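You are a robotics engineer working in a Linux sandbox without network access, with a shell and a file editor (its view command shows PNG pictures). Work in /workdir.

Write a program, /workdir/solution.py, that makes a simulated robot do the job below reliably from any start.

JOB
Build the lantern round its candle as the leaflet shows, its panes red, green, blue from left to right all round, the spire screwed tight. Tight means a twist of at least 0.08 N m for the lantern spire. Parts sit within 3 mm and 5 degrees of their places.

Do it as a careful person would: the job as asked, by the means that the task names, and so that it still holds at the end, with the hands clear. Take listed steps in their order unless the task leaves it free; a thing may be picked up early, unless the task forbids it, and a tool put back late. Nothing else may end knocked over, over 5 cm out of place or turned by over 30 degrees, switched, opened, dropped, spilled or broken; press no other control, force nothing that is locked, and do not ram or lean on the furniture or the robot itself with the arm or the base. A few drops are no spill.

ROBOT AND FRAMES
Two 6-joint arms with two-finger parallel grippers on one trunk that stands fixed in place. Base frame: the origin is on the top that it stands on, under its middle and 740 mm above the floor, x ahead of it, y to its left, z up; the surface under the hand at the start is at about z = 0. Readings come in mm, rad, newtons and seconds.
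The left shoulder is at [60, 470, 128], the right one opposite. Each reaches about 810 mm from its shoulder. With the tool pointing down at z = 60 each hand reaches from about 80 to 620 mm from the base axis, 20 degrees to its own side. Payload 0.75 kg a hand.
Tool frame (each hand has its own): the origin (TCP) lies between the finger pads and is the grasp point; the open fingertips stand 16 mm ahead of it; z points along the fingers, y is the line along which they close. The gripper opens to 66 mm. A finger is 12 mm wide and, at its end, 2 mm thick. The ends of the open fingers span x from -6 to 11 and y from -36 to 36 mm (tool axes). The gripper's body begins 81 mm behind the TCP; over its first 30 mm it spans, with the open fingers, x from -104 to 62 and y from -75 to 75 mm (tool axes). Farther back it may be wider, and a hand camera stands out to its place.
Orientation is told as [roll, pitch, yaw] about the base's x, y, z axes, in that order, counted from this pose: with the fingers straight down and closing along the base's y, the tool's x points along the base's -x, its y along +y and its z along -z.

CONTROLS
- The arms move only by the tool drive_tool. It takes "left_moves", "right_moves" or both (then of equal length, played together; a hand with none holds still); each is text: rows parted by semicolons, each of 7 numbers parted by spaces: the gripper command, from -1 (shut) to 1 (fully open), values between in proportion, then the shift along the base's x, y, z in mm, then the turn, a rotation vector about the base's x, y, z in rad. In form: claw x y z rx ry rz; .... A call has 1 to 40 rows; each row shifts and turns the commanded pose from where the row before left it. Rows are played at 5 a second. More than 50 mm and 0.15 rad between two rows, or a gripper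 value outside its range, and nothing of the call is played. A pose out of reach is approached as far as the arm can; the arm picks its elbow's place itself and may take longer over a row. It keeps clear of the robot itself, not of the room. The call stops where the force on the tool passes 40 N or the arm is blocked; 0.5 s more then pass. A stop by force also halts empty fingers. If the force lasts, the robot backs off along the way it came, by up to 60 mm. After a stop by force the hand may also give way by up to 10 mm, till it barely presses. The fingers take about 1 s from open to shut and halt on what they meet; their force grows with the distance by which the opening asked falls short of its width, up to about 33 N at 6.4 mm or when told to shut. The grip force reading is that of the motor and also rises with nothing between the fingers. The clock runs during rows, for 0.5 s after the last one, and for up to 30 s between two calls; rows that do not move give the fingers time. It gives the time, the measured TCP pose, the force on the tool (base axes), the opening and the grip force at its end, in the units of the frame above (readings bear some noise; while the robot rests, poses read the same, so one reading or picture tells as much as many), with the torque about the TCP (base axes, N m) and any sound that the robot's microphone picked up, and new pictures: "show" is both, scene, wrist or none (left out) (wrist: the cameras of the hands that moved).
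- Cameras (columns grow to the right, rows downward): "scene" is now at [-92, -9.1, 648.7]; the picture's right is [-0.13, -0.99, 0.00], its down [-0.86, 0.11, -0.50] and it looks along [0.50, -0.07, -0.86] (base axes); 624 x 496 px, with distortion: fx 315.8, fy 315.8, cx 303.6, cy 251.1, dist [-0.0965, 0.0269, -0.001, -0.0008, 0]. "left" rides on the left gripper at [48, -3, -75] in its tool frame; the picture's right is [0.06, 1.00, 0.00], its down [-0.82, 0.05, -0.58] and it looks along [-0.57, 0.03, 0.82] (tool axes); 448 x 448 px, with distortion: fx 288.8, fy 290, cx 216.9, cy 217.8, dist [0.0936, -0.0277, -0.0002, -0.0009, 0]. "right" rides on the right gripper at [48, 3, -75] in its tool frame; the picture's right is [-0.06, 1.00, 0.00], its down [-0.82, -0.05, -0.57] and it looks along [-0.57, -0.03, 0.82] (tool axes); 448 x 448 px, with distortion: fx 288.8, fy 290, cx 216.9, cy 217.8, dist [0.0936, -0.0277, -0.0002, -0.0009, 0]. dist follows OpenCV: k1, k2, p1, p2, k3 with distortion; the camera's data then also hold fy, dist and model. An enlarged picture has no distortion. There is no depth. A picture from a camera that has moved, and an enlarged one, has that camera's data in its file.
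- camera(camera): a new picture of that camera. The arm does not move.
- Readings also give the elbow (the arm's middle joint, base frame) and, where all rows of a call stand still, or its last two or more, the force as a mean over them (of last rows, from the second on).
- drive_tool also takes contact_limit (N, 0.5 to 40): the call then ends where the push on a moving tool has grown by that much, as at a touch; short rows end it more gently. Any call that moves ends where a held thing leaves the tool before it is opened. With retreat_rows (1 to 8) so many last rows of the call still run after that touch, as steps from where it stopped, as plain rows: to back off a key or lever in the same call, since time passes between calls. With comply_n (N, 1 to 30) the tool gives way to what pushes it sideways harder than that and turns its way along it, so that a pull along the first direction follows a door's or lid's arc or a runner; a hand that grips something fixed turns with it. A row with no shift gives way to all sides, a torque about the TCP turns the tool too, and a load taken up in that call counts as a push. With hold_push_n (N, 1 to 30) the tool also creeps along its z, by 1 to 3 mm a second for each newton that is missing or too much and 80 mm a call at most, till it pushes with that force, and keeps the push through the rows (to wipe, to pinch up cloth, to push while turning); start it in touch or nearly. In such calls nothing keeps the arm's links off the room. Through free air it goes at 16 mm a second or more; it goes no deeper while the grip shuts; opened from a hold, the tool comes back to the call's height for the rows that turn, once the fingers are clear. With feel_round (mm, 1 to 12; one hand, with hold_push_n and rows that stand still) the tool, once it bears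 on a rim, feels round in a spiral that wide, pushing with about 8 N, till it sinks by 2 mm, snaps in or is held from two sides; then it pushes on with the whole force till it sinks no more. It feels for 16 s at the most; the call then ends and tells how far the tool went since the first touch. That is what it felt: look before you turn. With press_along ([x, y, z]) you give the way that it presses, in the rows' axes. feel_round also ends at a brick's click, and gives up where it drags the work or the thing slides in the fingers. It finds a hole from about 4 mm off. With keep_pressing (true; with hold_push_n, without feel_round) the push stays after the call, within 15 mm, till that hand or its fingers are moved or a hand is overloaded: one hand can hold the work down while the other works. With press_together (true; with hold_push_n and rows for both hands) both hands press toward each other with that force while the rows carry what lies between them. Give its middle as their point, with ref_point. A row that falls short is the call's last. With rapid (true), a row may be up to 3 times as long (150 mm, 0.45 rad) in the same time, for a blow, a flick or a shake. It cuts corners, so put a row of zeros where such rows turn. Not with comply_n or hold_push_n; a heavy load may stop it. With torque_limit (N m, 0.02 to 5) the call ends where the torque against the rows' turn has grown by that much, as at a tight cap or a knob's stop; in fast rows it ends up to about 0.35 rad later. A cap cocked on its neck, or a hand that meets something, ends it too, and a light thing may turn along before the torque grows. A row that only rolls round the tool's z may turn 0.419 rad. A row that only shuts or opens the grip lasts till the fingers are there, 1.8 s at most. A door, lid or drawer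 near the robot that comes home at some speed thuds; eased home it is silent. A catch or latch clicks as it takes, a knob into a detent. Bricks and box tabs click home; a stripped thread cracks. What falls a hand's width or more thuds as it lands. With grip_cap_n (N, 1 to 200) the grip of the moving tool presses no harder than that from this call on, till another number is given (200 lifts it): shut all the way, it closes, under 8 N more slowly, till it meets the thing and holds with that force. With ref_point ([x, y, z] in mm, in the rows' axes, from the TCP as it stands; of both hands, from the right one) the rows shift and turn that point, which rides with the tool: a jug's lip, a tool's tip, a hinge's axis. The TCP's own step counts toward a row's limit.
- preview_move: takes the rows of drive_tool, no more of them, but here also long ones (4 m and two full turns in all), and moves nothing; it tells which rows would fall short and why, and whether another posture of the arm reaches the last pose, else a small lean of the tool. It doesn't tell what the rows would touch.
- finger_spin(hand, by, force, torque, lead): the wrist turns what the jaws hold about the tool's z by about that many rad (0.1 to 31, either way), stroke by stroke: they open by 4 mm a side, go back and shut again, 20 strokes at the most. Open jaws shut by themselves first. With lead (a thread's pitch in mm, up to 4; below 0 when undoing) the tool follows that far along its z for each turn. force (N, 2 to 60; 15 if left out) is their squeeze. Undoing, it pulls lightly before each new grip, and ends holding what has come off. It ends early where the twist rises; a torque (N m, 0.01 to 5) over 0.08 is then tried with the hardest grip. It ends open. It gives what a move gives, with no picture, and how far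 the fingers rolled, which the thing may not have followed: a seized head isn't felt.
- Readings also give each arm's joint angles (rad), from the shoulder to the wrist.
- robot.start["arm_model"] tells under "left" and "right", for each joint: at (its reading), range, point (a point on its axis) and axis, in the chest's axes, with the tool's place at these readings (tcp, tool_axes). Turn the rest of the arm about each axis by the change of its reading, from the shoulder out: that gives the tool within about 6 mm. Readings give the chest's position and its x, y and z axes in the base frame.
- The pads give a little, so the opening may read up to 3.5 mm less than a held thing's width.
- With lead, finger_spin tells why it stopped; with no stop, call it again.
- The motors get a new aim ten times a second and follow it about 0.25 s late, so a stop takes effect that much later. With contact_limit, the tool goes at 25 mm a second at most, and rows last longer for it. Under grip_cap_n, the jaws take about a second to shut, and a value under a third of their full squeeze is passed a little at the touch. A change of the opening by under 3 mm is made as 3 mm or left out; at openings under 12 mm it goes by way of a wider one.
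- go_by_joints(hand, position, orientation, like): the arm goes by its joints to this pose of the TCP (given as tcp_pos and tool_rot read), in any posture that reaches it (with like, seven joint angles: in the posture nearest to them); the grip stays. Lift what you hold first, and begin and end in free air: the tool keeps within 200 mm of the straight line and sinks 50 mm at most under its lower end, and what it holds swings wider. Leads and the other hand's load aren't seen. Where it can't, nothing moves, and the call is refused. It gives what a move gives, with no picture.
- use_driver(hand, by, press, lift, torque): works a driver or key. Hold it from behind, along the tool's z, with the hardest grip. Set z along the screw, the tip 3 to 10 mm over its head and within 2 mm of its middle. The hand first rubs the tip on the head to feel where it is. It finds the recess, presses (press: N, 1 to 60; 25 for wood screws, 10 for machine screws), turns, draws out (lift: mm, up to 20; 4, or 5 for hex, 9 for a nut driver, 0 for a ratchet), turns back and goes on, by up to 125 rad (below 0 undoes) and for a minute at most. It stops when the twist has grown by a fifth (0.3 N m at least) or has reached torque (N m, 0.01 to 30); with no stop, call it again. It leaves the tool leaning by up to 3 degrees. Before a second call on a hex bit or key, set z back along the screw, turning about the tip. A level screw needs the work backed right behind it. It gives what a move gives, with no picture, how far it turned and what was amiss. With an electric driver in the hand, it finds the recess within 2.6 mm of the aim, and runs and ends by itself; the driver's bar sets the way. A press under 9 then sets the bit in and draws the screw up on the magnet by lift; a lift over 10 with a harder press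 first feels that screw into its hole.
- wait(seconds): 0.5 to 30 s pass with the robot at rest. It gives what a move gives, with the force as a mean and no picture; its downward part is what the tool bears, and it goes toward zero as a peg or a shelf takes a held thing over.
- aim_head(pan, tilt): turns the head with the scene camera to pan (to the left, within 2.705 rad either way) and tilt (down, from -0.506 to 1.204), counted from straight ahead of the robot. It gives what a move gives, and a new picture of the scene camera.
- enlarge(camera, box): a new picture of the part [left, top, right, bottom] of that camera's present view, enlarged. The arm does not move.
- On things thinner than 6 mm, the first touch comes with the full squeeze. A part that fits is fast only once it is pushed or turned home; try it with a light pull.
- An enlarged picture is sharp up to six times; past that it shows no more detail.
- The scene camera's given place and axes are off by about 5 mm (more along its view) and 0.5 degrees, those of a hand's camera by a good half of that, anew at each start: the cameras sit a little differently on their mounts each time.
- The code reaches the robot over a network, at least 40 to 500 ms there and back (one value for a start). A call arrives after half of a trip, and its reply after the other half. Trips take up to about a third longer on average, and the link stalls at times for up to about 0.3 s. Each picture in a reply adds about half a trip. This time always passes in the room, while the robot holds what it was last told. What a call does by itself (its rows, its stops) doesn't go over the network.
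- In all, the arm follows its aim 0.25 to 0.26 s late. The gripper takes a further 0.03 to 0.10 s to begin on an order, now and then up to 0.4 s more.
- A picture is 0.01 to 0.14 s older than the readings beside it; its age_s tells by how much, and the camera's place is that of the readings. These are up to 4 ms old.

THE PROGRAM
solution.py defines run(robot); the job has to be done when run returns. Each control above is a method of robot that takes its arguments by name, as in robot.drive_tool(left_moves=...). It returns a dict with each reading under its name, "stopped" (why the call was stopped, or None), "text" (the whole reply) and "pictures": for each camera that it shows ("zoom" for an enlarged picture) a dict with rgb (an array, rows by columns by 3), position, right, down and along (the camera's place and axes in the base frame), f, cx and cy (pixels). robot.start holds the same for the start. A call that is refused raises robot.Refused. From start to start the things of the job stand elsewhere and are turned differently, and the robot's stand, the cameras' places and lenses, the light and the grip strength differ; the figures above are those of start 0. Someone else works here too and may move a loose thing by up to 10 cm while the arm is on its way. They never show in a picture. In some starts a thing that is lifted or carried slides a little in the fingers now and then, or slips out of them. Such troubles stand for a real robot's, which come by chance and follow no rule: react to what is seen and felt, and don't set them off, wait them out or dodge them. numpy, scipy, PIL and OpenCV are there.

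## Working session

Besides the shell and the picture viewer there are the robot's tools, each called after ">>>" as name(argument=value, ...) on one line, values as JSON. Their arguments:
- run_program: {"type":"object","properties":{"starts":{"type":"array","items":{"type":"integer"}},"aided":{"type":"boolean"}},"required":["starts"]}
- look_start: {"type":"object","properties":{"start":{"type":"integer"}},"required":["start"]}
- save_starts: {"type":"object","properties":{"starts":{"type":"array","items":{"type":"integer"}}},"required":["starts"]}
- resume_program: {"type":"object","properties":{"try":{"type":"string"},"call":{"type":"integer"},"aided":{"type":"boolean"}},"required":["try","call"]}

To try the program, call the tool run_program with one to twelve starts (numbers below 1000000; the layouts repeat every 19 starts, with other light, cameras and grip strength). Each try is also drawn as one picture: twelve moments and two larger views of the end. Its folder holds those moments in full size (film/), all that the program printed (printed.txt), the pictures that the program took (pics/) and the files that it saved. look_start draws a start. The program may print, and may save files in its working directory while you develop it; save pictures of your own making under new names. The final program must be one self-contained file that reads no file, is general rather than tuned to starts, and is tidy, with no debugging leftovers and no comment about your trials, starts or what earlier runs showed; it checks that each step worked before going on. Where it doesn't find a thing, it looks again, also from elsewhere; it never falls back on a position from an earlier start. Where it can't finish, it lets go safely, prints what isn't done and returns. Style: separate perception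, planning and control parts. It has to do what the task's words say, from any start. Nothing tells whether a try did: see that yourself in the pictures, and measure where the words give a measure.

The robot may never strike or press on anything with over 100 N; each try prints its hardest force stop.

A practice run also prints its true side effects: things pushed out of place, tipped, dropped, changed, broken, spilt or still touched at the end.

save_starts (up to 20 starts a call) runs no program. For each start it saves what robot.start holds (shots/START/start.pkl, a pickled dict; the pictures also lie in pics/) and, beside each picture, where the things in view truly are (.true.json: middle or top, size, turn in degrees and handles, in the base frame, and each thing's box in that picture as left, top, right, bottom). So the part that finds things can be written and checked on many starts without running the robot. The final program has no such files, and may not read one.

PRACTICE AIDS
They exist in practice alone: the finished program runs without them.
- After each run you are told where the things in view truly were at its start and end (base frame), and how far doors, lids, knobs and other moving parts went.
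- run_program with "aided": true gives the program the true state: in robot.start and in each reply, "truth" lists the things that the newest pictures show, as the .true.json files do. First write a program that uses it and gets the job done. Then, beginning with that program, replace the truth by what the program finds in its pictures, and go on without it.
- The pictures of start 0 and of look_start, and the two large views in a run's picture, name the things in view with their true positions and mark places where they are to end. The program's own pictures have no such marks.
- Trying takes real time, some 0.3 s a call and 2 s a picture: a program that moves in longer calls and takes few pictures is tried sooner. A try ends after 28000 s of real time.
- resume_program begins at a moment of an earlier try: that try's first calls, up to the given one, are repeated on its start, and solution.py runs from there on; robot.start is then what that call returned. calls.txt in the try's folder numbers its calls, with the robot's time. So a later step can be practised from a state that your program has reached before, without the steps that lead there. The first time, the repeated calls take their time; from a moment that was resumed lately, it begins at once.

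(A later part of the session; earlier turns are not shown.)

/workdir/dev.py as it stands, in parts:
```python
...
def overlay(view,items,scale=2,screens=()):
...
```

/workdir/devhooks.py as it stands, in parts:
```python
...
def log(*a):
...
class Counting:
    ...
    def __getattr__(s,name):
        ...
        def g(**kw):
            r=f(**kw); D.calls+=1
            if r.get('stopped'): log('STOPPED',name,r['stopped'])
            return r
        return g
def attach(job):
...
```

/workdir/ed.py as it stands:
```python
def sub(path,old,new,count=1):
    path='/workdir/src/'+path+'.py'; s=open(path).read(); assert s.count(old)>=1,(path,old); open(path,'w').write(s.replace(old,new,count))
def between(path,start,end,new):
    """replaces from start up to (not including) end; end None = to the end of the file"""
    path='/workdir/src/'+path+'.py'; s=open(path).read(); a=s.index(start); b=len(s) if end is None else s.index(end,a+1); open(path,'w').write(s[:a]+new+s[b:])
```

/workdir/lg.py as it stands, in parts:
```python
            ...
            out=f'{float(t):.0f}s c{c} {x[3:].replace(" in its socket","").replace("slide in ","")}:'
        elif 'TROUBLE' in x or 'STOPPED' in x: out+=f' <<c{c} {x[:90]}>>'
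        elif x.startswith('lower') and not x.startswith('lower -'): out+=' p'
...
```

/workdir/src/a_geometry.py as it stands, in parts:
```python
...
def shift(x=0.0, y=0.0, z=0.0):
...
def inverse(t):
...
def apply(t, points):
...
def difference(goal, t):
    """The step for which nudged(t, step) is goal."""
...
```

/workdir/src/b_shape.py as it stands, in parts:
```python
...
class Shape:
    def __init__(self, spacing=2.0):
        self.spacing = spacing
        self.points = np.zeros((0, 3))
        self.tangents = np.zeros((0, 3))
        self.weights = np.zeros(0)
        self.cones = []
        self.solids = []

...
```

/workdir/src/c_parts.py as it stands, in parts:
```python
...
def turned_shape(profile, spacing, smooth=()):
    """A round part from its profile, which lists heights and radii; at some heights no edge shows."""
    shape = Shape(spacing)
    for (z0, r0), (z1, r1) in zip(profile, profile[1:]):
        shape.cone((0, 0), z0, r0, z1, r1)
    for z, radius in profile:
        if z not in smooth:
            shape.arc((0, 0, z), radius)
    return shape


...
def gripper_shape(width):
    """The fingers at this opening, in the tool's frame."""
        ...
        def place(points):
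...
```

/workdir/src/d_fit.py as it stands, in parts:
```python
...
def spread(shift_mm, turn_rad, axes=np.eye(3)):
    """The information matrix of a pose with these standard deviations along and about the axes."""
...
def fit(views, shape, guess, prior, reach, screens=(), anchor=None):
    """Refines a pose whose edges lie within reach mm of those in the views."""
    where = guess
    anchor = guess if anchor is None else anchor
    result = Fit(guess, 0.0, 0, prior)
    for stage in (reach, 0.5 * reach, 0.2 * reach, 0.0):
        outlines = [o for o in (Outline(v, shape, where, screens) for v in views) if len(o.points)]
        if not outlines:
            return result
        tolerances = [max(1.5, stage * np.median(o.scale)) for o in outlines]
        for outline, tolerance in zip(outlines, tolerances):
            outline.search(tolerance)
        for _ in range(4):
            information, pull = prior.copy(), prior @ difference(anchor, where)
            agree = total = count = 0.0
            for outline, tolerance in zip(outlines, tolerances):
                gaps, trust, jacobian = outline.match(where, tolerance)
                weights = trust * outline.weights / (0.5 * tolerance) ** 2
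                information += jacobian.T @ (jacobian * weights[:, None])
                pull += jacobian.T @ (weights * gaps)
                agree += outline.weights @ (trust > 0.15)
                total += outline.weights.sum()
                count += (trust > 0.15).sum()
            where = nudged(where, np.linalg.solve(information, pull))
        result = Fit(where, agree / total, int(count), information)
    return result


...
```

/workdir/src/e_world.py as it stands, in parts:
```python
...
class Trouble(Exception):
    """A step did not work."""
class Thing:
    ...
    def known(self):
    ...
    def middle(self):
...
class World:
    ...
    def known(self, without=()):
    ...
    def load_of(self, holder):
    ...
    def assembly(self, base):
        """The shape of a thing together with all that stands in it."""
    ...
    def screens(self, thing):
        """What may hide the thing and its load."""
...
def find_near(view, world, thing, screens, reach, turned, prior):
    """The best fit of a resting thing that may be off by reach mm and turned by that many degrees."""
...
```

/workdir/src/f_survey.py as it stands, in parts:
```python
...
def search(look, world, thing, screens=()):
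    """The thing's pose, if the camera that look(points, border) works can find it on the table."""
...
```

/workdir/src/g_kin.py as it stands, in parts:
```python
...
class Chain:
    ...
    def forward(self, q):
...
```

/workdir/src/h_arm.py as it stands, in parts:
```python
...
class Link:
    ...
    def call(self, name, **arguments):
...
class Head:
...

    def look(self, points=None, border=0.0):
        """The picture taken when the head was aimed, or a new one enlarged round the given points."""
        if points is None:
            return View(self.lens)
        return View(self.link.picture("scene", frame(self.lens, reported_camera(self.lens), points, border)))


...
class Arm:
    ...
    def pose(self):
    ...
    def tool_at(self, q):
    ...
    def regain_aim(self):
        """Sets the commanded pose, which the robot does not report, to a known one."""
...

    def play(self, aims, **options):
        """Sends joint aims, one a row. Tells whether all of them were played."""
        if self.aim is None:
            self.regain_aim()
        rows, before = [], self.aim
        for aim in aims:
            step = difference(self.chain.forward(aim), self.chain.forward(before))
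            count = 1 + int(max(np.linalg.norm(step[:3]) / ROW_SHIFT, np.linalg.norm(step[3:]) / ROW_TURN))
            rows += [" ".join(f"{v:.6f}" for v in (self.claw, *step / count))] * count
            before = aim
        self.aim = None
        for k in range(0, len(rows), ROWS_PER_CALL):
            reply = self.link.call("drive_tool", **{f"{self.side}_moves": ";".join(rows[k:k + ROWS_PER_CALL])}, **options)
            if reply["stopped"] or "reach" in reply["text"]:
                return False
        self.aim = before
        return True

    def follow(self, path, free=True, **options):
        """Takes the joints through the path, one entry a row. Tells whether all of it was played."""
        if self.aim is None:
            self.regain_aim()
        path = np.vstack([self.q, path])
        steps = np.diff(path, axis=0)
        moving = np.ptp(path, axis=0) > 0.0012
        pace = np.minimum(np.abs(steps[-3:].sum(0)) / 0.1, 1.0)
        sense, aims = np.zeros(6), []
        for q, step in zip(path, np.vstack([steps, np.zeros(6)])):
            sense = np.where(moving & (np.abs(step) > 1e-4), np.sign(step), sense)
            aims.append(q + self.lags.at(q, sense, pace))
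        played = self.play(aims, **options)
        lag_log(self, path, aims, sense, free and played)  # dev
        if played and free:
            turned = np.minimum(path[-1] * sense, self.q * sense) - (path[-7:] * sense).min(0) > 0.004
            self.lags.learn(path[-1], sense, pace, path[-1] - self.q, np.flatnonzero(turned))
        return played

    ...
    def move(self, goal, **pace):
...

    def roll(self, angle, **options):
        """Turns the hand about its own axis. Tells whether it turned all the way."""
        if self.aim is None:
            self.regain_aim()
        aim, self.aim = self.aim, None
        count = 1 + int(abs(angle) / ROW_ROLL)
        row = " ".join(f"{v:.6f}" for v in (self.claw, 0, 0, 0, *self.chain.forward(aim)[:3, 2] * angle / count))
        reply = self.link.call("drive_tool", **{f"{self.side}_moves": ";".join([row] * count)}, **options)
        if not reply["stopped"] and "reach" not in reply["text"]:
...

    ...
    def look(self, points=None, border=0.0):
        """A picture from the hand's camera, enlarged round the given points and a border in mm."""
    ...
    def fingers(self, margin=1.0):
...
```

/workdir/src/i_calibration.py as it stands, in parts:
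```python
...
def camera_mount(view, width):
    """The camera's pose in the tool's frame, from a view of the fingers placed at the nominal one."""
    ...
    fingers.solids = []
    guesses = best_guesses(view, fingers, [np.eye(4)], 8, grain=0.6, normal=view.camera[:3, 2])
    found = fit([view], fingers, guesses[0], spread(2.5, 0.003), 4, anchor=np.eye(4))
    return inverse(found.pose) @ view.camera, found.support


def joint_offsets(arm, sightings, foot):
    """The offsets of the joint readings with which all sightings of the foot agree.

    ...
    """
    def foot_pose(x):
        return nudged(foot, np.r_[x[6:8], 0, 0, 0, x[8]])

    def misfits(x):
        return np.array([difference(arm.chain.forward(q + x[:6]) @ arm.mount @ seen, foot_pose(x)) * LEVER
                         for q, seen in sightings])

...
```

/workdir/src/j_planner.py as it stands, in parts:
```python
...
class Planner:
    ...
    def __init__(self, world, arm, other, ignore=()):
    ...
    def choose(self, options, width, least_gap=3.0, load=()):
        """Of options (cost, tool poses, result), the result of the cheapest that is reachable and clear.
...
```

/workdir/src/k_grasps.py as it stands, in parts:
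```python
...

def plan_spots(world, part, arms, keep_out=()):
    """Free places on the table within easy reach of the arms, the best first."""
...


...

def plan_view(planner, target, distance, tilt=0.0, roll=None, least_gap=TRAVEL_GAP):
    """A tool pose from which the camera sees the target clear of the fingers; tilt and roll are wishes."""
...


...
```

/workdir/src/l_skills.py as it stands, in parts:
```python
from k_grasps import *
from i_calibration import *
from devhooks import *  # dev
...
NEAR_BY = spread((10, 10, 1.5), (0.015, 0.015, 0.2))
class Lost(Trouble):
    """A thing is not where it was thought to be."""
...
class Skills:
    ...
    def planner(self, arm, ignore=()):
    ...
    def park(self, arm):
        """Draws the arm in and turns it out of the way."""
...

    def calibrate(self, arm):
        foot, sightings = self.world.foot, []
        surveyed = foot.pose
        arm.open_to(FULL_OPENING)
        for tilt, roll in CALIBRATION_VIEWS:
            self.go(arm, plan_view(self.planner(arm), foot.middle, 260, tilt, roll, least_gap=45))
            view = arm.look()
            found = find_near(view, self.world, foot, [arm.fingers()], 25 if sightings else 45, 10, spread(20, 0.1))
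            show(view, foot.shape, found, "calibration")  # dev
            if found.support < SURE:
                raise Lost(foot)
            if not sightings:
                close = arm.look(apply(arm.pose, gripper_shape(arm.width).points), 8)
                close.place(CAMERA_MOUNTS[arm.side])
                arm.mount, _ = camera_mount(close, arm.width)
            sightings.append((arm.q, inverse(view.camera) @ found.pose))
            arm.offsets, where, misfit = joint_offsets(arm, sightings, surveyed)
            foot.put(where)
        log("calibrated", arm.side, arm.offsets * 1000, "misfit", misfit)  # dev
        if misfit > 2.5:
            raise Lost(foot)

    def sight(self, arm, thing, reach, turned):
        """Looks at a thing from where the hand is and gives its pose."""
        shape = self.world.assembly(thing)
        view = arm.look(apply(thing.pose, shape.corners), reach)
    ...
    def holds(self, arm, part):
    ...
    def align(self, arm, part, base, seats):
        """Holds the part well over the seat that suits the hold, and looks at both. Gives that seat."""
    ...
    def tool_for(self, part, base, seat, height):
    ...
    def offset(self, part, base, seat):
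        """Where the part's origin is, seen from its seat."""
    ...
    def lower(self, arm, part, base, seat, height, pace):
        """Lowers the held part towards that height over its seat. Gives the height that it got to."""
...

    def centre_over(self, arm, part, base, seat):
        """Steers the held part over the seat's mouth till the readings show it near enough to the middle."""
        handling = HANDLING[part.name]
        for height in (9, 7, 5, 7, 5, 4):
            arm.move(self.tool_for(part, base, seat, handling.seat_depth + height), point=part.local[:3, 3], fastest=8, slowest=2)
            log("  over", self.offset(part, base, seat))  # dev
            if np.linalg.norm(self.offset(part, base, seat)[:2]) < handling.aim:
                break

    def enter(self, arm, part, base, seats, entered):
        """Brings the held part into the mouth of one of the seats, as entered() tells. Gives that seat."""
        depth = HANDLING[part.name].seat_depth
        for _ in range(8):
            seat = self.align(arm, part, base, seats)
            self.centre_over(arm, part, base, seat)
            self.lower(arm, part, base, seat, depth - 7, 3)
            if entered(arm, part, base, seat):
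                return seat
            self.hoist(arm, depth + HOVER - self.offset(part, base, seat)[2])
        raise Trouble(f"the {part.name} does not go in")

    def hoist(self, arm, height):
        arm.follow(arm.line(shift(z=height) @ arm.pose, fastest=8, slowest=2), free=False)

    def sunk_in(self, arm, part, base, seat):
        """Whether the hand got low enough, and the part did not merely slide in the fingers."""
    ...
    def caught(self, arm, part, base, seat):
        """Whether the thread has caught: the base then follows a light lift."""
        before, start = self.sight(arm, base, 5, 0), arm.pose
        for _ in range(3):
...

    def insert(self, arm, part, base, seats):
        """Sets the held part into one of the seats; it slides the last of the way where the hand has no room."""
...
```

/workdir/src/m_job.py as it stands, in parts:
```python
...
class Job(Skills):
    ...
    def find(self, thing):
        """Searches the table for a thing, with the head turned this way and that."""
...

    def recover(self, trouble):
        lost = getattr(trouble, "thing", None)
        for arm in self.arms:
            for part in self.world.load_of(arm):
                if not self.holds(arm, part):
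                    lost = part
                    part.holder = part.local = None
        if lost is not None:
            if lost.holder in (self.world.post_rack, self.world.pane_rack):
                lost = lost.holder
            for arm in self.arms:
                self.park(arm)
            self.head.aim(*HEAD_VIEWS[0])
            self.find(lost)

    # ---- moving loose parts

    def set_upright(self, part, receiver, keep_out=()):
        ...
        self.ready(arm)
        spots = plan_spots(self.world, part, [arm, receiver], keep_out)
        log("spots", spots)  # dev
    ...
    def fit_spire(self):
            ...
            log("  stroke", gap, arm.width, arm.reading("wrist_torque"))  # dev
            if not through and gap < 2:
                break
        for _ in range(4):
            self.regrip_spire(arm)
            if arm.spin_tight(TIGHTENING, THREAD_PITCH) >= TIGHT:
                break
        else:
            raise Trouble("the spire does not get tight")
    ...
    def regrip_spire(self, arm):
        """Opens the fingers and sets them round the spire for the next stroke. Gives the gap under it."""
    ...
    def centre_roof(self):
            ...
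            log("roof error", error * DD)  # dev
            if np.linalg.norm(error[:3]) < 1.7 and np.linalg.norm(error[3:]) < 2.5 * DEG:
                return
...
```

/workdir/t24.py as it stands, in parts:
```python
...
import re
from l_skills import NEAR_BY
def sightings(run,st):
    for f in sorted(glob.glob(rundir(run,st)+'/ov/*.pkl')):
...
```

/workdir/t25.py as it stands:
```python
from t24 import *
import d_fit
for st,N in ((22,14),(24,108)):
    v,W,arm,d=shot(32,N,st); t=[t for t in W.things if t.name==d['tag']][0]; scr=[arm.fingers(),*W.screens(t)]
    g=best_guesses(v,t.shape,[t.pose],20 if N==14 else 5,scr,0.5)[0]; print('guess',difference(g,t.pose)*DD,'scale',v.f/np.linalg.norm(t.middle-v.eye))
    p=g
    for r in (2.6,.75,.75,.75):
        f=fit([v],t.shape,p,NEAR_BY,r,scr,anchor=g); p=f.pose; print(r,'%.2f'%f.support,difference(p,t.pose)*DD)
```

```bash
cd /workdir && python3 - <<'E'
from ed import *
sub('b_shape','''    def __init__(self, spacing=2.0):
        self.spacing = spacing
''','''    def __init__(self, spacing=2.0, turned=False):
        self.spacing, self.turned = spacing, turned
''')
sub('c_parts','''    shape = Shape(spacing)
    for (z0''','''    shape = Shape(spacing, turned=True)
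    for (z0''')
sub('d_fit','''            agree = total = count = 0.0
''','''            information[3:, 3:] += 1e8 * shape.turned * np.outer(where[:3, 2], where[:3, 2])
            agree = total = count = 0.0
''')
sub('d_fit','tolerances = [max(1.5, stage * np.median(o.scale)) for o in outlines]','tolerances = [max(1.5, max(stage, 0.25) * np.median(o.scale)) for o in outlines]')
E
python3 t25.py; python3 t24.py 32:22 32:24 32:26
```

```text
guess [-0.16 -4.52  0.    0.    0.    0.  ] scale 5.3771668011990945
2.6 0.96 [ 0.16 -4.86 -0.05 -0.16 -0.07  0.  ]
0.75 0.96 [ 0.16 -4.86 -0.05 -0.16 -0.07  0.  ]
0.75 0.96 [ 0.16 -4.86 -0.05 -0.16 -0.07  0.  ]
0.75 0.96 [ 0.16 -4.86 -0.05 -0.16 -0.07  0.  ]
guess [ 0.42 -0.27  0.   -0.    0.   -0.  ] scale 10.090128610893325
2.6 0.96 [-0.15  0.16 -1.18 -0.11 -0.12 -0.  ]
0.75 0.96 [-0.15  0.16 -1.18 -0.11 -0.12 -0.  ]
0.75 0.96 [-0.15  0.16 -1.18 -0.11 -0.12 -0.  ]
0.75 0.96 [-0.15  0.16 -1.18 -0.11 -0.12 -0.  ]
32:22 foot 15 median 0.87 t 0.2 worst [(0.29, 13), (0.83, 72), (0.83, 77)] moved (3.4, 13)
32:22 candle 3 median 0.97 t 0.1 worst [(0.96, 14), (0.97, 20), (0.98, 16)] moved (1.0, 16)
32:22 post 12 median 0.95 t 0.1 worst [(0.85, 36), (0.89, 31), (0.91, 21)] moved (0.3, 50)
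32:22 pane rack 6 median 0.77 t 0.1 worst [(0.71, 75), (0.72, 80), (0.77, 60)] moved (0.0, 85)
32:22 pane 6 median 0.86 t 0.1 worst [(0.59, 69), (0.75, 64), (0.8, 84)] moved (0.5, 89)
32:22 roof 32 median 0.92 t 0.1 worst [(0.76, 104), (0.87, 90), (0.87, 101)] moved (0.0, 156)
32:22 spire 15 median 0.93 t 0.1 worst [(0.09, 97), (0.8, 99), (0.89, 125)] moved (0.5, 125)
32:24 foot 16 median 0.88 t 0.2 worst [(0.34, 13), (0.84, 62), (0.84, 67)] moved (0.5, 13)
32:24 candle 2 median 0.92 t 0.1 worst [(0.9, 22), (0.93, 18)] moved (0.3, 18)
32:24 post 12 median 0.89 t 0.1 worst [(0.81, 32), (0.81, 43), (0.86, 48)] moved (0.5, 42)
32:24 pane rack 6 median 0.85 t 0.1 worst [(0.8, 58), (0.82, 53), (0.82, 70)] moved (0.0, 80)
32:24 pane 6 median 0.99 t 0.1 worst [(0.89, 74), (0.98, 57), (0.99, 79)] moved (0.0, 84)
32:24 roof 11 median 0.85 t 0.1 worst [(0.75, 97), (0.83, 96), (0.84, 88)] moved (0.0, 107)
32:24 spire 9 median 0.94 t 0.1 worst [(0.87, 91), (0.88, 92), (0.93, 100)] moved (0.7, 91)
32:26 foot 16 median 0.90 t 0.2 worst [(0.25, 13), (0.87, 55), (0.88, 80)] moved (11.4, 13)
32:26 candle 2 median 0.95 t 0.1 worst [(0.94, 18), (0.97, 22)] moved (0.0, 22)
32:26 post 12 median 0.96 t 0.1 worst [(0.9, 38), (0.93, 33), (0.95, 32)] moved (0.1, 42)
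32:26 pane rack 6 median 0.89 t 0.1 worst [(0.6, 53), (0.73, 58), (0.87, 73)] moved (2.9, 53)
32:26 pane 6 median 0.94 t 0.1 worst [(0.86, 72), (0.87, 57), (0.93, 77)] moved (1.5, 77)
32:26 roof 28 median 0.94 t 0.1 worst [(0.83, 103), (0.88, 100), (0.9, 88)] moved (0.0, 147)
32:26 spire 18 median 0.94 t 0.1 worst [(0.81, 97), (0.84, 94), (0.89, 95)] moved (1.4, 92)
```

```bash
cd /workdir && cat > t26.py <<'E'
from t24 import *
import cv2
ims=[]
for st,N in ((26,53),(22,75),(22,69),(22,64)):
    for n,v,W,arm,d,t in sightings(32,st):
        if n==N:
            f=find_near(v,W,t,[arm.fingers()],20 if t.holder is None else 4,5*(t.holder is None),NEAR_BY); print(f.support,difference(f.pose,t.pose)*DD)
            ims.append(dev.overlay(v,[(W.assembly(t),f.pose)],1.5,[arm.fingers(),*W.screens(t)])); break
cv2.imwrite('view/a.png',mos(ims,4))
E
python3 t26.py
```

```text
0.7272191094072545 [-2.46 -0.1   1.82 -0.67  1.66  0.36]
0.7115254998876662 [0.55 1.25 1.06 0.45 0.1  0.14]
0.5904761904761905 [-1.58 -0.25  2.78  0.04 -0.2  -0.01]
0.7454545454545455 [-0.12  0.51 -0.21  0.07  0.05 -1.21]
```

View /workdir/view/a.png

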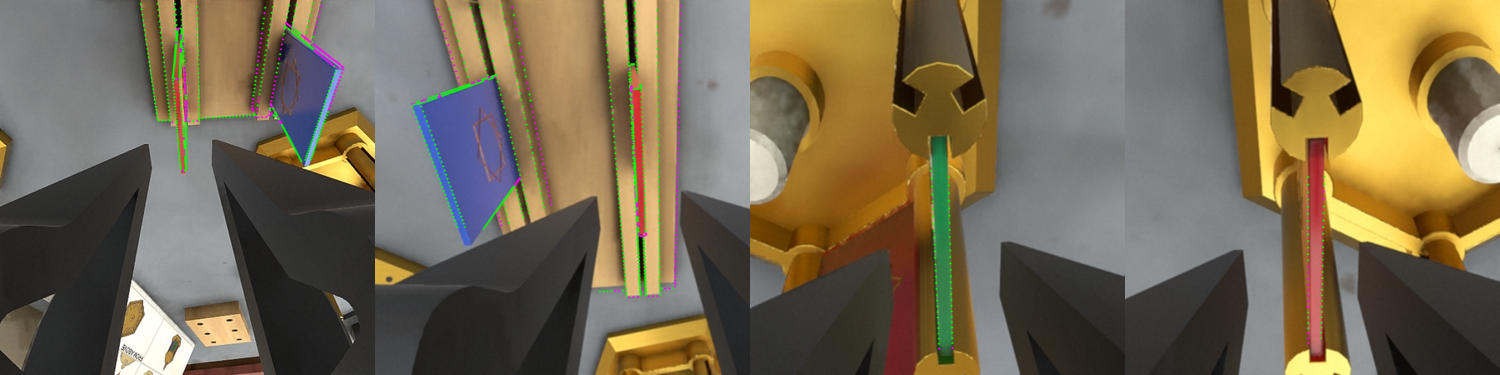

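```bash
cd /workdir && python3 - <<'E'
from ed import *
# ---- arm
between('h_arm','    def play','    def follow','''    def rows(self, aims):
        """The rows that take the commanded pose through these joint aims."""
        if self.aim is None:
            self.regain_aim()
        rows = []
        for before, aim in zip([self.aim, *aims], aims):
            step = difference(self.chain.forward(aim), self.chain.forward(before))
            count = 1 + int(max(np.linalg.norm(step[:3]) / ROW_SHIFT, np.linalg.norm(step[3:]) / ROW_TURN))
            rows += [np.r_[self.claw, step / count]] * count
        return rows

    def play(self, rows, aim, **options):
        """Sends rows that end at this joint aim. Tells whether all of them were played."""
        self.aim = None
        for k in range(0, len(rows), ROWS_PER_CALL):
            moves = ";".join(" ".join(f"{v:.6f}" for v in row) for row in rows[k:k + ROWS_PER_CALL])
            reply = self.link.call("drive_tool", **{f"{self.side}_moves": moves}, **options)
            if reply["stopped"] or "reach" in reply["text"]:
                return False
        self.aim = aim
        return True

''')
sub('h_arm','played = self.play(aims, **options)','played = self.play(self.rows(aims), aims[-1], **options)')
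between('h_arm','    def roll','    def look(self, points=None, border=0.0):\n        """A picture from the hand','''    def lift_by_shoulder(self, height):
        """Raises the hand by at least a small height, whatever it carries."""
        start = self.pose[2, 3]
        self.follow([self.q - 0.003 * np.eye(6)[1]], free=False)
        for _ in range(8):
            if self.aim is not None and self.pose[2, 3] < start + height:
                aim = self.aim - 0.005 * np.eye(6)[1]
                self.play(self.rows([aim]), aim)
        return self.pose[2, 3] - start

    def roll(self, angle, **options):
        """Turns the hand about its own axis. Tells whether it turned all the way."""
        if self.aim is None:
            self.regain_aim()
        count = 1 + int(abs(angle) / ROW_ROLL)
        row = np.r_[self.claw, 0, 0, 0, self.chain.forward(self.aim)[:3, 2] * angle / count]
        return self.play([row] * count, self.aim + angle * np.eye(6)[5], **options)

    def spin_tight(self, torque, lead):
        """Screws on with the wrist's own strokes. Gives the twist that stopped them, or zero."""
        reply = self.link.call("finger_spin", hand=self.side, by=8.0, torque=torque, lead=lead)
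        self.aim, self.claw = None, 1.0
        log("finger_spin", reply["fingers rolled"], reply["strokes"], reply.get("sound"))  # dev
        reason = reply["stopped"] or ""
        twist = re.search(r"(\\d+\\.\\d+) N m", reason)
        return float(twist.group(1)) if twist else torque * ("torque asked for" in reason)

    def open_to(self, width, **options):
        """Sets the fingers. First the aims drop their lead, under which the joints would creep on."""
        aim = self.q + self.lags.at(self.q)
        rows = self.rows([aim])
        self.claw = 2 * min(width, FULL_OPENING) / FULL_OPENING - 1
        self.play(rows + [np.r_[self.claw, np.zeros(6)]], aim, **options)

''')
# ---- calibration
between('i_calibration','def joint_offsets','    def foot_pose','''def sight_foot(arm, world, shots, reach):
    """For each shot (joint readings and a view) the readings, the foot's pose in the camera's frame and its support."""
    sightings = []
    for q, view in shots:
        view.place(arm.tool_at(q) @ arm.mount)
        fingers = gripper_shape(arm.width), arm.tool_at(q), 1.0
        found = find_near(view, world, world.foot, [fingers], reach, 10, spread(20, 0.1))
        sightings.append((q, inverse(view.camera) @ found.pose, found.support))
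    return sightings


def joint_offsets(arm, sightings, foot):
    """The offsets of the joint readings with which all sightings of the foot agree.

    Also gives the foot's pose and the worst misfit in mm.
    """
''')
sub('i_calibration','for q, seen in sightings])','for q, seen, _ in sightings])')
between('l_skills','    def calibrate','    def sight','''    def calibrate(self, arm):
        """Finds the errors of the joint readings and of the camera's place from several views of the foot."""
        foot, shots = self.world.foot, []
        surveyed = foot.pose
        arm.open_to(FULL_OPENING)
        for tilt, roll in CALIBRATION_VIEWS:
            self.go(arm, plan_view(self.planner(arm), foot.middle, 260, tilt, roll, least_gap=45))
            if not shots:
                close = arm.look(apply(arm.pose, gripper_shape(arm.width).points), 8)
                close.place(CAMERA_MOUNTS[arm.side])
                arm.mount = camera_mount(close, arm.width)
            shots.append((arm.q, arm.look()))
            sightings = sight_foot(arm, self.world, shots, 45 / len(shots) ** 0.7)
            supports = [support for _, _, support in sightings]
            log("  calibration", np.array(supports))  # dev
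            if max(supports) < 0.4:
                break
            arm.offsets, where, misfit = joint_offsets(arm, sightings, surveyed)
            foot.put(where)
        if min(supports) < SURE or misfit > 2.5:
            arm.offsets = np.zeros(6)
            raise Lost(foot)
        log("calibrated", arm.side, arm.offsets * 1000, "misfit", misfit)  # dev

''')
sub('i_calibration','return inverse(found.pose) @ view.camera, found.support','return inverse(found.pose) @ view.camera if found.support > SURE else view.camera')
sub('i_calibration','''    found = fit([view], fingers, guesses[0], spread(2.5, 0.003), 4, anchor=np.eye(4))
''','''    found = fit([view], fingers, guesses[0], spread(2.5, 0.003), 4, anchor=np.eye(4))
    log("  fingers", found.support, found.pose[:3, 3])  # dev
''')
# ---- entering
between('l_skills','    def centre_over','    def hoist','''    def centre_over(self, arm, part, base, seat):
        """Steers the held part over the seat's mouth till the readings show it near enough to the middle."""
        handling, lead = HANDLING[part.name], np.zeros(3)
        for k, height in enumerate((9, 7, 5, 7, 5, 4)):
            goal = self.tool_for(part, base, seat @ pose(lead), handling.seat_depth + height)
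            arm.move(goal, point=part.local[:3, 3], fastest=8, slowest=2)
            aside = self.offset(part, base, seat) * (1, 1, 0)
            log("  over", self.offset(part, base, seat))  # dev
            if np.linalg.norm(aside) < handling.aim:
                return seat @ pose(aside / 2)
            lead = np.clip(lead - 0.5 * aside * (k > 0), -1.2, 1.2)
        return seat

    def enter(self, arm, part, base, seats, entered):
        """Brings the held part into the mouth of one of the seats, as entered() tells. Gives that seat."""
        depth = HANDLING[part.name].seat_depth
        for _ in range(8):
            seat = self.align(arm, part, base, seats)
            self.lower(arm, part, base, self.centre_over(arm, part, base, seat), depth - 7, 3)
            if entered(arm, part, base, seat):
                return seat
            self.hoist(arm, depth + HOVER - self.offset(part, base, seat)[2])
        raise Trouble(f"the {part.name} does not go in")

''')
between('l_skills','        before, start = self.sight(arm, base, 5, 0), arm.pose','    def insert','''        before, start = self.sight(arm, base, 5, 0), arm.q
        lifted = arm.lift_by_shoulder(2.5)
        followed = (self.sight(arm, base, 7, 0) - before)[2, 3] > 0.4 * lifted > 0.5
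        log("  lifted", lifted, "followed", followed)  # dev
        if followed:
            arm.follow(np.linspace(arm.q, start, 4)[1:], free=False)
        return followed

''')
# ---- spots
between('k_grasps','def plan_spots','def plan_view','''def plan_spots(world, part, reaches, keep_out=()):
    """Free places on the table, the best first; reaches tells how far each arm gets with ease."""
    points = np.vstack([STAND.skin, *keep_out] + [apply(t.pose, t.shape.skin) for t in world.known([part])])
    points = points[points[:, 2] < 200]
    grid = np.array([(x, y) for x in range(80, 441, 15) for y in range(-330, 331, 15)], float)
    rooms = np.array([(np.linalg.norm(points[:, :2] - spot, axis=1) - 0.2 * points[:, 2]).min() for spot in grid])
    costs = (np.maximum(0, 70 - rooms) / 15) ** 2 + np.linalg.norm(grid - part.middle[:2], axis=1) / 300
    for arm, easy in reaches:
        reach = np.linalg.norm(grid - arm.chain.shoulder[:2], axis=1)
        costs += (np.maximum(0, reach - easy) / 30) ** 2 + (np.maximum(0, 260 - reach) / 30) ** 2
    costs[rooms < 30] = np.inf
    spots = []
    for k in np.argsort(costs):
        if costs[k] < costs.min() + 3 and all(np.linalg.norm(grid[k] - spot) > 40 for spot in spots):
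            spots.append(grid[k])
            if len(spots) == 3:
                break
    return spots


def plan_seat(planner, part, seats, depth):
    """Which of the seats suits the part as it is held; the earlier ones are preferred."""
    grasp = inverse(part.local)
    options = [(0.1 * k, [shift(z=height) @ seat @ grasp for height in (depth + HOVER, 0.3 * depth)], k)
               for k, seat in enumerate(seats)]
    return planner.choose(options, HANDLING[part.name].width + 8, least_gap=0.0)[0]


''')
sub('m_job','plan_spots(self.world, part, [arm, receiver], keep_out)','plan_spots(self.world, part, [(arm, 590 if part.lying else 500), (receiver, 490)], keep_out)')
sub('m_job','''        for _ in range(4):
            self.regrip_spire(arm)
            if arm.spin_tight(TIGHTENING, THREAD_PITCH) >= TIGHT:
                break
        else:''','''        for _ in range(5):
            if arm.spin_tight(TIGHTENING, THREAD_PITCH) >= TIGHT and self.regrip_spire(arm) < 1.2:
                break
        else:''')
sub('m_job','''            if not through and gap < 2:
                break
''','''            if not through and gap < 2:
                self.regrip_spire(arm)
                break
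''')
sub('m_job','< 1.7 and np.linalg.norm(error[3:]) < 2.5 * DEG','< 2.0 and np.linalg.norm(error[3:]) < 3.6 * DEG')
between('m_job','    def recover','    # ---- moving loose','''    def recover(self, trouble):
        lost = getattr(trouble, "thing", None)
        for arm in self.arms:
            for part in self.world.load_of(arm):
                if not self.holds(arm, part):
                    lost = part
                    part.holder = part.local = None
        if lost is not None:
            if lost.holder in (self.world.post_rack, self.world.pane_rack):
                lost = lost.holder
            for arm in self.arms:
                self.park(arm)
            self.head.aim(*HEAD_VIEWS[0])
            self.find(lost)

''')
E
sed -i 's/if r.get(.stopped.): log/if r.get("stopped") and "asked for" not in r["stopped"]: log/' devhooks.py; grep -n "sound" -r src/*.py devhooks.py | head -3
python3 - <<'E'
s=open('/workdir/devhooks.py').read()
s=s.replace("            return r\n","            if r.get('sound'): log('SOUND',name,r['sound'])\n            return r\n")
open('/workdir/devhooks.py','w').write(s)
s=open('/workdir/lg.py').read().replace("'TROUBLE' in x or","'TROUBLE' in x or 'SOUND' in x or")
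open('/workdir/lg.py','w').write(s)
E
python3 -c "import solution"
```

```text
src/h_arm.py:232:        log("finger_spin", reply["fingers rolled"], reply["strokes"], reply.get("sound"))  # dev
```

>>> run_program(starts=[27,28,29,30,31,32])

```text
start 27: the program ran to its end; ended at 778 s after 377 calls; force stops 0; side effects: none; picture: runs/033_start27/film.png
truly, at the start (base frame, mm): lantern foot middle [229.0, -106.0, 17.0], turned 112.0 degrees; candle stub middle [209.0, 39.0, 30.0], turned 158.0 degrees; lantern post middle [283.0, 164.0, 66.0], turned 35.0 degrees; lantern post middle [317.0, 115.0, 66.0], turned 35.0 degrees; lantern post middle [352.0, 66.0, 66.0], turned 35.0 degrees; lantern post middle [332.0, 199.0, 66.0], turned 35.0 degrees; lantern post middle [366.0, 150.0, 66.0], turned 35.0 degrees; lantern post middle [401.0, 101.0, 66.0], turned 35.0 degrees; red pane middle [210.0, -432.0, 57.0], turned -72.0 degrees; green pane middle [302.0, -489.0, 57.0], turned -72.0 degrees; blue pane middle [186.0, -354.0, 57.0], turned -72.0 degrees; red pane middle [252.0, -333.0, 57.0], turned -72.0 degrees; green pane middle [235.0, -511.0, 57.0], turned -72.0 degrees; blue pane middle [277.0, -411.0, 57.0], turned -72.0 degrees; lantern roof middle [504.0, -311.0, 40.0], turned 40.0 degrees; lantern spire middle [163.0, 88.0, 14.0], turned 93.0 degrees
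truly, at the end (base frame, mm): lantern foot middle [183.0, -27.0, 17.0], turned 114.0 degrees; lantern post middle [128.0, -51.0, 73.0], turned 83.0 degrees; lantern post middle [231.0, -63.0, 73.0], turned -36.0 degrees; lantern post middle [176.0, -87.0, 73.0], turned 24.0 degrees; lantern post middle [134.0, 8.0, 73.0], turned 23.0 degrees; red pane middle [152.0, -69.0, 80.0], turned -36.0 degrees; blue pane middle [131.0, -21.0, 80.0], turned 83.0 degrees; green pane middle [203.0, -75.0, 80.0], turned 23.0 degrees; lantern roof middle [182.0, -27.0, 160.0], turned 53.0 degrees; lantern spire middle [182.0, -27.0, 212.0], turned 130.0 degrees; pane block middle [241.0, -423.0, 14.0], turned -73.0 degrees
The lantern is built.

start 28: the program ran to its end; ended at 1161 s after 613 calls; force stops 0; side effects: none; picture: runs/033_start28/film.png
truly, at the start (base frame, mm): lantern foot middle [322.0, 57.0, 17.0], turned -174.0 degrees; candle stub middle [89.0, 75.0, 30.0], turned -100.0 degrees; lantern post middle [192.0, 336.0, 66.0], turned 31.0 degrees; lantern post middle [222.0, 285.0, 66.0], turned 31.0 degrees; lantern post middle [253.0, 233.0, 66.0], turned 31.0 degrees; lantern post middle [243.0, 367.0, 66.0], turned 31.0 degrees; lantern post middle [274.0, 315.0, 66.0], turned 31.0 degrees; lantern post middle [305.0, 264.0, 66.0], turned 31.0 degrees; red pane middle [188.0, -206.0, 57.0], turned -89.0 degrees; green pane middle [260.0, -286.0, 57.0], turned -89.0 degrees; blue pane middle [186.0, -124.0, 57.0], turned -89.0 degrees; red pane middle [256.0, -123.0, 57.0], turned -89.0 degrees; green pane middle [190.0, -288.0, 57.0], turned -89.0 degrees; blue pane middle [258.0, -205.0, 57.0], turned -89.0 degrees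; lantern roof middle [411.0, -207.0, 40.0], turned 68.0 degrees; lantern spire middle [97.0, 268.0, 14.0], turned 161.0 degrees
truly, at the end (base frame, mm): lantern foot middle [158.0, 24.0, 17.0], turned 168.0 degrees; lantern post middle [113.0, 64.0, 73.0], turned 17.0 degrees; lantern post middle [145.0, -35.0, 73.0], turned 18.0 degrees; lantern post middle [101.0, 6.0, 73.0], turned -42.0 degrees; red pane middle [107.0, 35.0, 80.0], turned -102.0 degrees; green pane middle [123.0, -14.0, 80.0], turned -42.0 degrees; lantern roof middle [158.0, 25.0, 160.0], turned -12.0 degrees; lantern spire middle [158.0, 25.0, 212.0], turned 167.0 degrees; post block middle [247.0, 300.0, 13.0], turned -59.0 degrees; pane block middle [222.0, -206.0, 14.0], turned -88.0 degrees
Trouble: the spire does not get tight.
Trouble: the left arm was held up (None).
Trouble: the foot is not where it was.
Trouble: the roof does not sit straight.
Trouble: the roof is not where it was.
Trouble: the roof is not where it was.
Trouble: the roof is not where it was.
Not done: centre the roof

start 29: the program ran to its end; ended at 1296 s after 846 calls; force stops 0; side effects: fanous spire is still touched; picture: runs/033_start29/film.png
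truly, at the start (base frame, mm): lantern foot middle [319.0, 73.0, 17.0], turned -167.0 degrees; candle stub middle [133.0, 41.0, 30.0], turned -108.0 degrees; lantern post middle [342.0, 390.0, 66.0], turned -3.0 degrees; lantern post middle [339.0, 330.0, 66.0], turned -3.0 degrees; lantern post middle [336.0, 270.0, 66.0], turned -3.0 degrees; lantern post middle [402.0, 387.0, 66.0], turned -3.0 degrees; lantern post middle [399.0, 327.0, 66.0], turned -3.0 degrees; lantern post middle [396.0, 267.0, 66.0], turned -3.0 degrees; red pane middle [219.0, -202.0, 57.0], turned -98.0 degrees; green pane middle [277.0, -293.0, 57.0], turned -98.0 degrees; blue pane middle [231.0, -121.0, 57.0], turned -98.0 degrees; red pane middle [300.0, -131.0, 57.0], turned -98.0 degrees; green pane middle [208.0, -283.0, 57.0], turned -98.0 degrees; blue pane middle [289.0, -212.0, 57.0], turned -98.0 degrees; lantern roof middle [453.0, -244.0, 40.0], turned -129.0 degrees; lantern spire middle [247.0, 439.0, 14.0], turned 148.0 degrees
truly, at the end (base frame, mm): lantern foot middle [183.0, 27.0, 17.0], turned 179.0 degrees; lantern post middle [131.0, 58.0, 73.0], turned -91.0 degrees; lantern post middle [130.0, -2.0, 73.0], turned -31.0 degrees; lantern post middle [181.0, -33.0, 73.0], turned -91.0 degrees; lantern post middle [184.0, 87.0, 73.0], turned -30.0 degrees; lantern post middle [235.0, 56.0, 73.0], turned 28.0 degrees; lantern post middle [233.0, -4.0, 73.0], turned -32.0 degrees; red pane middle [131.0, 28.0, 80.0], turned -91.0 degrees; green pane middle [156.0, -17.0, 80.0], turned -31.0 degrees; lantern roof middle [182.0, 26.0, 160.0], turned -62.0 degrees; lantern spire middle [264.0, 466.0, 295.0], turned 134.0 degrees; post block middle [369.0, 329.0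, 13.0], turned -93.0 degrees; pane block middle [258.0, -208.0, 14.0], turned -98.0 degrees
Trouble: the roof is not where it was.
Trouble: the spire does not go in.
Trouble: the spire does not go in.
Trouble: the spire does not go in.
Trouble: the spire does not go in.
Trouble: the spire does not go in.
Not done: screw the spire tight; centre the roof

start 30: the program ran to its end; ended at 72 s after 27 calls; force stops 0; side effects: none; picture: runs/033_start30/film.png
truly, at the start (base frame, mm): lantern foot middle [195.0, -107.0, 17.0], turned -5.0 degrees; candle stub middle [348.0, 355.0, 30.0], turned -104.0 degrees; lantern post middle [348.0, 149.0, 66.0], turned 5.0 degrees; lantern post middle [353.0, 89.0, 66.0], turned 5.0 degrees; lantern post middle [359.0, 29.0, 66.0], turned 5.0 degrees; lantern post middle [407.0, 155.0, 66.0], turned 5.0 degrees; lantern post middle [413.0, 95.0, 66.0], turned 5.0 degrees; lantern post middle [419.0, 35.0, 66.0], turned 5.0 degrees; red pane middle [297.0, -398.0, 57.0], turned -88.0 degrees; green pane middle [370.0, -477.0, 57.0], turned -88.0 degrees; blue pane middle [294.0, -316.0, 57.0], turned -88.0 degrees; red pane middle [364.0, -313.0, 57.0], turned -88.0 degrees; green pane middle [300.0, -480.0, 57.0], turned -88.0 degrees; blue pane middle [367.0, -395.0, 57.0], turned -88.0 degrees; lantern roof middle [522.0, -295.0, 40.0], turned -152.0 degrees; lantern spire middle [193.0, 103.0, 14.0], turned -53.0 degrees
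truly, at the end (base frame, mm): lantern foot middle [195.0, -107.0, 17.0], turned -5.0 degrees; candle stub middle [348.0, 355.0, 30.0], turned -104.0 degrees; lantern post middle [348.0, 149.0, 66.0], turned 5.0 degrees; lantern post middle [353.0, 89.0, 66.0], turned 5.0 degrees; lantern post middle [359.0, 29.0, 66.0], turned 5.0 degrees; lantern post middle [407.0, 155.0, 66.0], turned 5.0 degrees; lantern post middle [413.0, 95.0, 66.0], turned 5.0 degrees; lantern post middle [419.0, 35.0, 66.0], turned 5.0 degrees; red pane middle [297.0, -398.0, 57.0], turned -88.0 degrees; green pane middle [370.0, -477.0, 57.0], turned -88.0 degrees; blue pane middle [294.0, -316.0, 57.0], turned -88.0 degrees; red pane middle [364.0, -313.0, 57.0], turned -88.0 degrees; green pane middle [300.0, -480.0, 57.0], turned -88.0 degrees; blue pane middle [367.0, -395.0, 57.0], turned -88.0 degrees; lantern roof middle [522.0, -295.0, 40.0], turned -152.0 degrees; lantern spire middle [193.0, 103.0, 14.0], turned -53.0 degrees
Trouble: the left arm has no grasp for the spire.
Trouble: the left arm has no grasp for the spire.
Trouble: the left arm has no grasp for the spire.
Trouble: the left arm has no grasp for the spire.
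Trouble: the left arm has no grasp for the spire.
Not done: bring the foot within reach of both hands; set the candle in its cup; set post 1 in its socket; set post 2 in its socket; set post 3 in its socket; set post 4 in its socket; set post 5 in its socket; set post 6 in its socket; slide in pane 1 (red); slide in pane 2 (green); slide in pane 3 (blue); slide in pane 4 (red); slide in pane 5 (green); slide in pane 6 (blue); put the roof on; screw the spire tight; centre the roof

start 31: the program ran to its end; ended at 365 s after 164 calls; force stops 0; side effects: none; picture: runs/033_start31/film.png
truly, at the start (base frame, mm): lantern foot middle [165.0, 101.0, 17.0], turned -20.0 degrees; candle stub middle [334.0, 156.0, 30.0], turned -86.0 degrees; lantern post middle [388.0, 477.0, 66.0], turned -31.0 degrees; lantern post middle [357.0, 425.0, 66.0], turned -31.0 degrees; lantern post middle [327.0, 373.0, 66.0], turned -31.0 degrees; lantern post middle [439.0, 446.0, 66.0], turned -31.0 degrees; lantern post middle [409.0, 394.0, 66.0], turned -31.0 degrees; lantern post middle [378.0, 343.0, 66.0], turned -31.0 degrees; red pane middle [234.0, -148.0, 57.0], turned -103.0 degrees; green pane middle [284.0, -243.0, 57.0], turned -103.0 degrees; blue pane middle [252.0, -68.0, 57.0], turned -103.0 degrees; red pane middle [320.0, -83.0, 57.0], turned -103.0 degrees; green pane middle [216.0, -228.0, 57.0], turned -103.0 degrees; blue pane middle [302.0, -163.0, 57.0], turned -103.0 degrees; lantern roof middle [489.0, -120.0, 40.0], turned -96.0 degrees; lantern spire middle [23.0, 184.0, 14.0], turned 90.0 degrees
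truly, at the end (base frame, mm): lantern foot middle [169.0, 63.0, 17.0], turned -22.0 degrees; candle stub middle [169.0, 63.0, 46.0], turned -78.0 degrees; lantern post middle [192.0, 119.0, 73.0], turned -172.0 degrees; lantern post middle [229.0, 72.0, 73.0], turned -112.0 degrees; lantern post middle [206.0, 16.0, 73.0], turned -52.0 degrees; lantern post middle [133.0, 111.0, 73.0], turned -112.0 degrees; lantern post middle [110.0, 55.0, 73.0], turned -172.0 degrees; lantern post middle [147.0, 8.0, 73.0], turned -112.0 degrees; red pane middle [234.0, -148.0, 57.0], turned -103.0 degrees; green pane middle [284.0, -243.0, 57.0], turned -103.0 degrees; blue pane middle [252.0, -68.0, 57.0], turned -103.0 degrees; red pane middle [320.0, -83.0, 57.0], turned -103.0 degrees; green pane middle [216.0, -228.0, 57.0], turned -103.0 degrees; blue pane middle [302.0, -163.0, 57.0], turned -103.0 degrees; lantern roof middle [489.0, -120.0, 40.0], turned -96.0 degrees; lantern spire middle [23.0, 184.0, 14.0], turned 90.0 degrees
Trouble: the right arm has no grasp for the pane.
Trouble: the right arm has no grasp for the pane.
Trouble: the right arm has no grasp for the pane.
Trouble: the right arm has no grasp for the pane.
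Trouble: the right arm has no grasp for the pane.
Not done: slide in pane 1 (red); slide in pane 2 (green); slide in pane 3 (blue); slide in pane 4 (red); slide in pane 5 (green); slide in pane 6 (blue); put the roof on; screw the spire tight; centre the roof

start 32: the program ran to its end; ended at 619 s after 277 calls; force stops 0; side effects: none; picture: runs/033_start32/film.png
truly, at the start (base frame, mm): lantern foot middle [348.0, 86.0, 17.0], turned -11.0 degrees; candle stub middle [293.0, -136.0, 30.0], turned 27.0 degrees; lantern post middle [348.0, 358.0, 66.0], turned 20.0 degrees; lantern post middle [368.0, 302.0, 66.0], turned 20.0 degrees; lantern post middle [388.0, 245.0, 66.0], turned 20.0 degrees; lantern post middle [405.0, 378.0, 66.0], turned 20.0 degrees; lantern post middle [425.0, 322.0, 66.0], turned 20.0 degrees; lantern post middle [445.0, 265.0, 66.0], turned 20.0 degrees; red pane middle [128.0, -215.0, 57.0], turned -107.0 degrees; green pane middle [171.0, -314.0, 57.0], turned -107.0 degrees; blue pane middle [152.0, -137.0, 57.0], turned -107.0 degrees; red pane middle [219.0, -157.0, 57.0], turned -107.0 degrees; green pane middle [104.0, -294.0, 57.0], turned -107.0 degrees; blue pane middle [195.0, -236.0, 57.0], turned -107.0 degrees; lantern roof middle [446.0, -282.0, 40.0], turned -1.0 degrees; lantern spire middle [198.0, 142.0, 14.0], turned 145.0 degrees
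truly, at the end (base frame, mm): lantern foot middle [232.0, 0.0, 17.0], turned -28.0 degrees; lantern post middle [172.0, -2.0, 73.0], turned -58.0 degrees; lantern post middle [204.0, -53.0, 73.0], turned 2.0 degrees; lantern post middle [264.0, -51.0, 73.0], turned 62.0 degrees; lantern post middle [200.0, 51.0, 73.0], turned -118.0 degrees; lantern post middle [292.0, 2.0, 73.0], turned 2.0 degrees; red pane middle [188.0, -27.0, 80.0], turned -58.0 degrees; blue pane middle [186.0, 24.0, 80.0], turned -118.0 degrees; lantern roof middle [232.0, -1.0, 160.0], turned 32.0 degrees; lantern spire middle [198.0, 142.0, 14.0], turned 145.0 degrees; post block middle [396.0, 312.0, 13.0], turned -70.0 degrees; pane block middle [160.0, -225.0, 14.0], turned -107.0 degrees
Trouble: the left arm has no grasp for the spire.
Trouble: the left arm has no grasp for the spire.
Trouble: the left arm has no grasp for the spire.
Trouble: the left arm has no grasp for the spire.
Trouble: the left arm has no grasp for the spire.
Not done: screw the spire tight; centre the roof
```

```bash
cd /workdir && python3 lg.py 33 | grep -v ': p$' | cut -c1-700
```

```text
##### 033_start27
0s c0 find the parts:
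16s c20 bring the foot within reach of both hands: cal0.79 #13:candle 0.92[-5, -9, 0, 0, 0, 0] #16:spire 0.91[-4, -10, -1, 0, 0, 0] cal0.67
195s c87 set post 1: #26:post 1.00[-3, -9, 0, 0, 0, 0] p
350s c180 pane 1 (red): #56:pane rack 0.66[6, -14, 1, -1, -1, 1] p p
384s c196 pane 2 (green): p p
450s c227 pane 4 (red): p p
557s c280 put the roof on: #89:roof 0.90[4, -11, 0, 0, 0, 1] p
588s c296 screw the spire tight: p (lifted 4.65 followed True) s3.54 s3.13 s2.64 s2.13 s1.75 <<c359 STOPPED drive_tool stopped in row 8 (right hand): the held thing left the tool; the comman>> s1.25 (finger_spin 5.03 5 None)
769s c373 centre the roof: (roof error [-0.41  0.81  0.36 -0.02  0.15 -0.67])
##### 033_start28
0s c0 find the parts:
11s c13 bring the foot within reach of both hands: cal1.10
267s c151 pane 1 (red): cal0.70 #48:pane rack 0.74[-13, 2, 1, 0, 1, -1] p p
329s c177 pane 2 (green): p p p p
378s c208 pane 3 (blue): p p
406s c223 pane 4 (red): p p
492s c271 put the roof on: #83:roof 0.84[-11, -3, 1, 0, 0, -1] p
520s c286 screw the spire tight: p (lifted 3.25 followed True) s3.82 s3.83 s3.82 s3.79 s3.78 s3.79 s3.79 s3.78 s3.76 s3.75 s3.76 s3.80 s3.79 s3.79 s3.83 s3.81 (finger_spin 5.08 3 None) <<c453 STOPPED finger_spin the force on the tool changed by as much as was asked; the commanded p>> (finger_spin 3.49 3 None) <<c454 STOPPED finger_spin the jaws are shut, and hold nothing>> (finger_spin 0.00 0 None) <<c455 STOPPED finger_spin the jaws are shut, and hold nothing>> (finger_spin 0.00 0 None) <<c456 STOPPED finger_spin the jaws are shut, and hold nothing>> (finger_spin 0.00 0 None) <<c456 TROUBLE the spire does not get tight>> <<c462 TROUBLE the left arm was held up (None)>> s2.40 s2.18 s1.59 (fi
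998s c500 centre the roof: #139:foot 0.52 <<c502 TROUBLE the foot is not where it was>> #140:search foot 0 0.67 [0.82 #141:foot 0.58 (roof error [ 0.76  2.57  0.1  -1.11 -0.17  1.04]) p (roof error [ 0.81 -1.41  2.17 -0.13  0.26 -0.31]) p (roof error [-0.03 -1.69  3.27 -0.24  0.27 -0.17]) p (roof error [-0.21  0.08  4.54 -0.04 -0.33  0.03]) p <<c553 TROUBLE the roof does not sit straight>> (roof error [ 0.92 -0.25  5.34  0.03 -0.11  0.08]) p (roof error [ 0.5  -0.46  5.87 -0.29 -0.09 -0.05]) p (roof error [ 0.29 -2.28  5.15 -0.16  0.1  -0.4 ]) #168:roof 0.69 p #169:foot 0.57[3, -11, 2, 0, 0, 1] #170:roof 0.43[5, -12, 2, -1, -2, 3] <<c592 TROUBLE the roof is not where it was>> #171:search roo
##### 033_start29
0s c0 find the parts:
21s c20 bring the foot within reach of both hands: cal1.10
281s c147 set post 6: p p
325s c174 pane 1 (red): cal1.23 p p
391s c200 pane 2 (green): p p
422s c216 pane 3 (blue): #66:pane rack 0.61 p p
454s c232 pane 4 (red): p p
483s c247 pane 5 (green): p p
543s c277 put the roof on: #86:roof 0.12[-8, -12, 0, 2, 0, -5] <<c279 TROUBLE the roof is not where it was>> #87:search roof 0 0.91 [0.85 p
580s c296 screw the spire tight: p (lifted 4.18 followed False) p (lifted 6.44 followed False) p (lifted 3.29 followed False) p (lifted 5.86 followed False) p (lifted 5.16 followed False) p (lifted 4.86 followed False) p (lifted 3.49 followed False) p (lifted 6.06 followed False) <<c409 TROUBLE the spire does not go in>> p (lifted 4.25 followed False) p (lifted 4.86 followed False) p (lifted 4.46 followed False) p (lifted 5.46 followed False) p (lifted 4.85 followed False) p (lifted 8.04 followed False) p (lifted 5.85 followed False) p (lifted 4.37 followed False) <<c516 TROUBLE the spire does not go in>> p (lifted 8.04 followed False) p (lifted 9.78 followed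 False) p (lifted 9.23 followed F
##### 033_start30
0s c0 find the parts:
10s c16 bring the foot within reach of both hands: cal0.51 <<c26 TROUBLE the left arm has no grasp for the spire>> <<c26 TROUBLE the left arm has no grasp for the spire>> <<c26 TROUBLE the left arm has no grasp for the spire>> <<c26 TROUBLE the left arm has no grasp for the spire>> <<c26 TROUBLE the left arm has no grasp for the spire>>
##### 033_start31
0s c0 find the parts:
17s c17 bring the foot within reach of both hands: cal1.99
316s c152 pane 1 (red): cal1.46 <<c163 TROUBLE the right arm has no grasp for the pane>> <<c163 TROUBLE the right arm has no grasp for the pane>> <<c163 TROUBLE the right arm has no grasp for the pane>> <<c163 TROUBLE the right arm has no grasp for the pane>> <<c163 TROUBLE the right arm has no grasp for the pane>>
##### 033_start32
0s c0 find the parts:
13s c14 bring the foot within reach of both hands: cal0.77
96s c32 set the candle in its cup: cal0.77 p
159s c58 set post 1: #16:post 0.98[10, -5, -1, 0, 0, -1] p
357s c152 pane 1 (red): p p p p
422s c184 pane 2 (green): p p
455s c199 pane 3 (blue): p p
518s c230 pane 5 (green): p p
549s c245 pane 6 (blue): p p
614s c276 screw the spire tight: <<c277 TROUBLE the left arm has no grasp for the spire>> <<c277 TROUBLE the left arm has no grasp for the spire>> <<c277 TROUBLE the left arm has no grasp for the spire>> <<c277 TROUBLE the left arm has no grasp for the spire>> <<c277 TROUBLE the left arm has no grasp for the spire>>
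```

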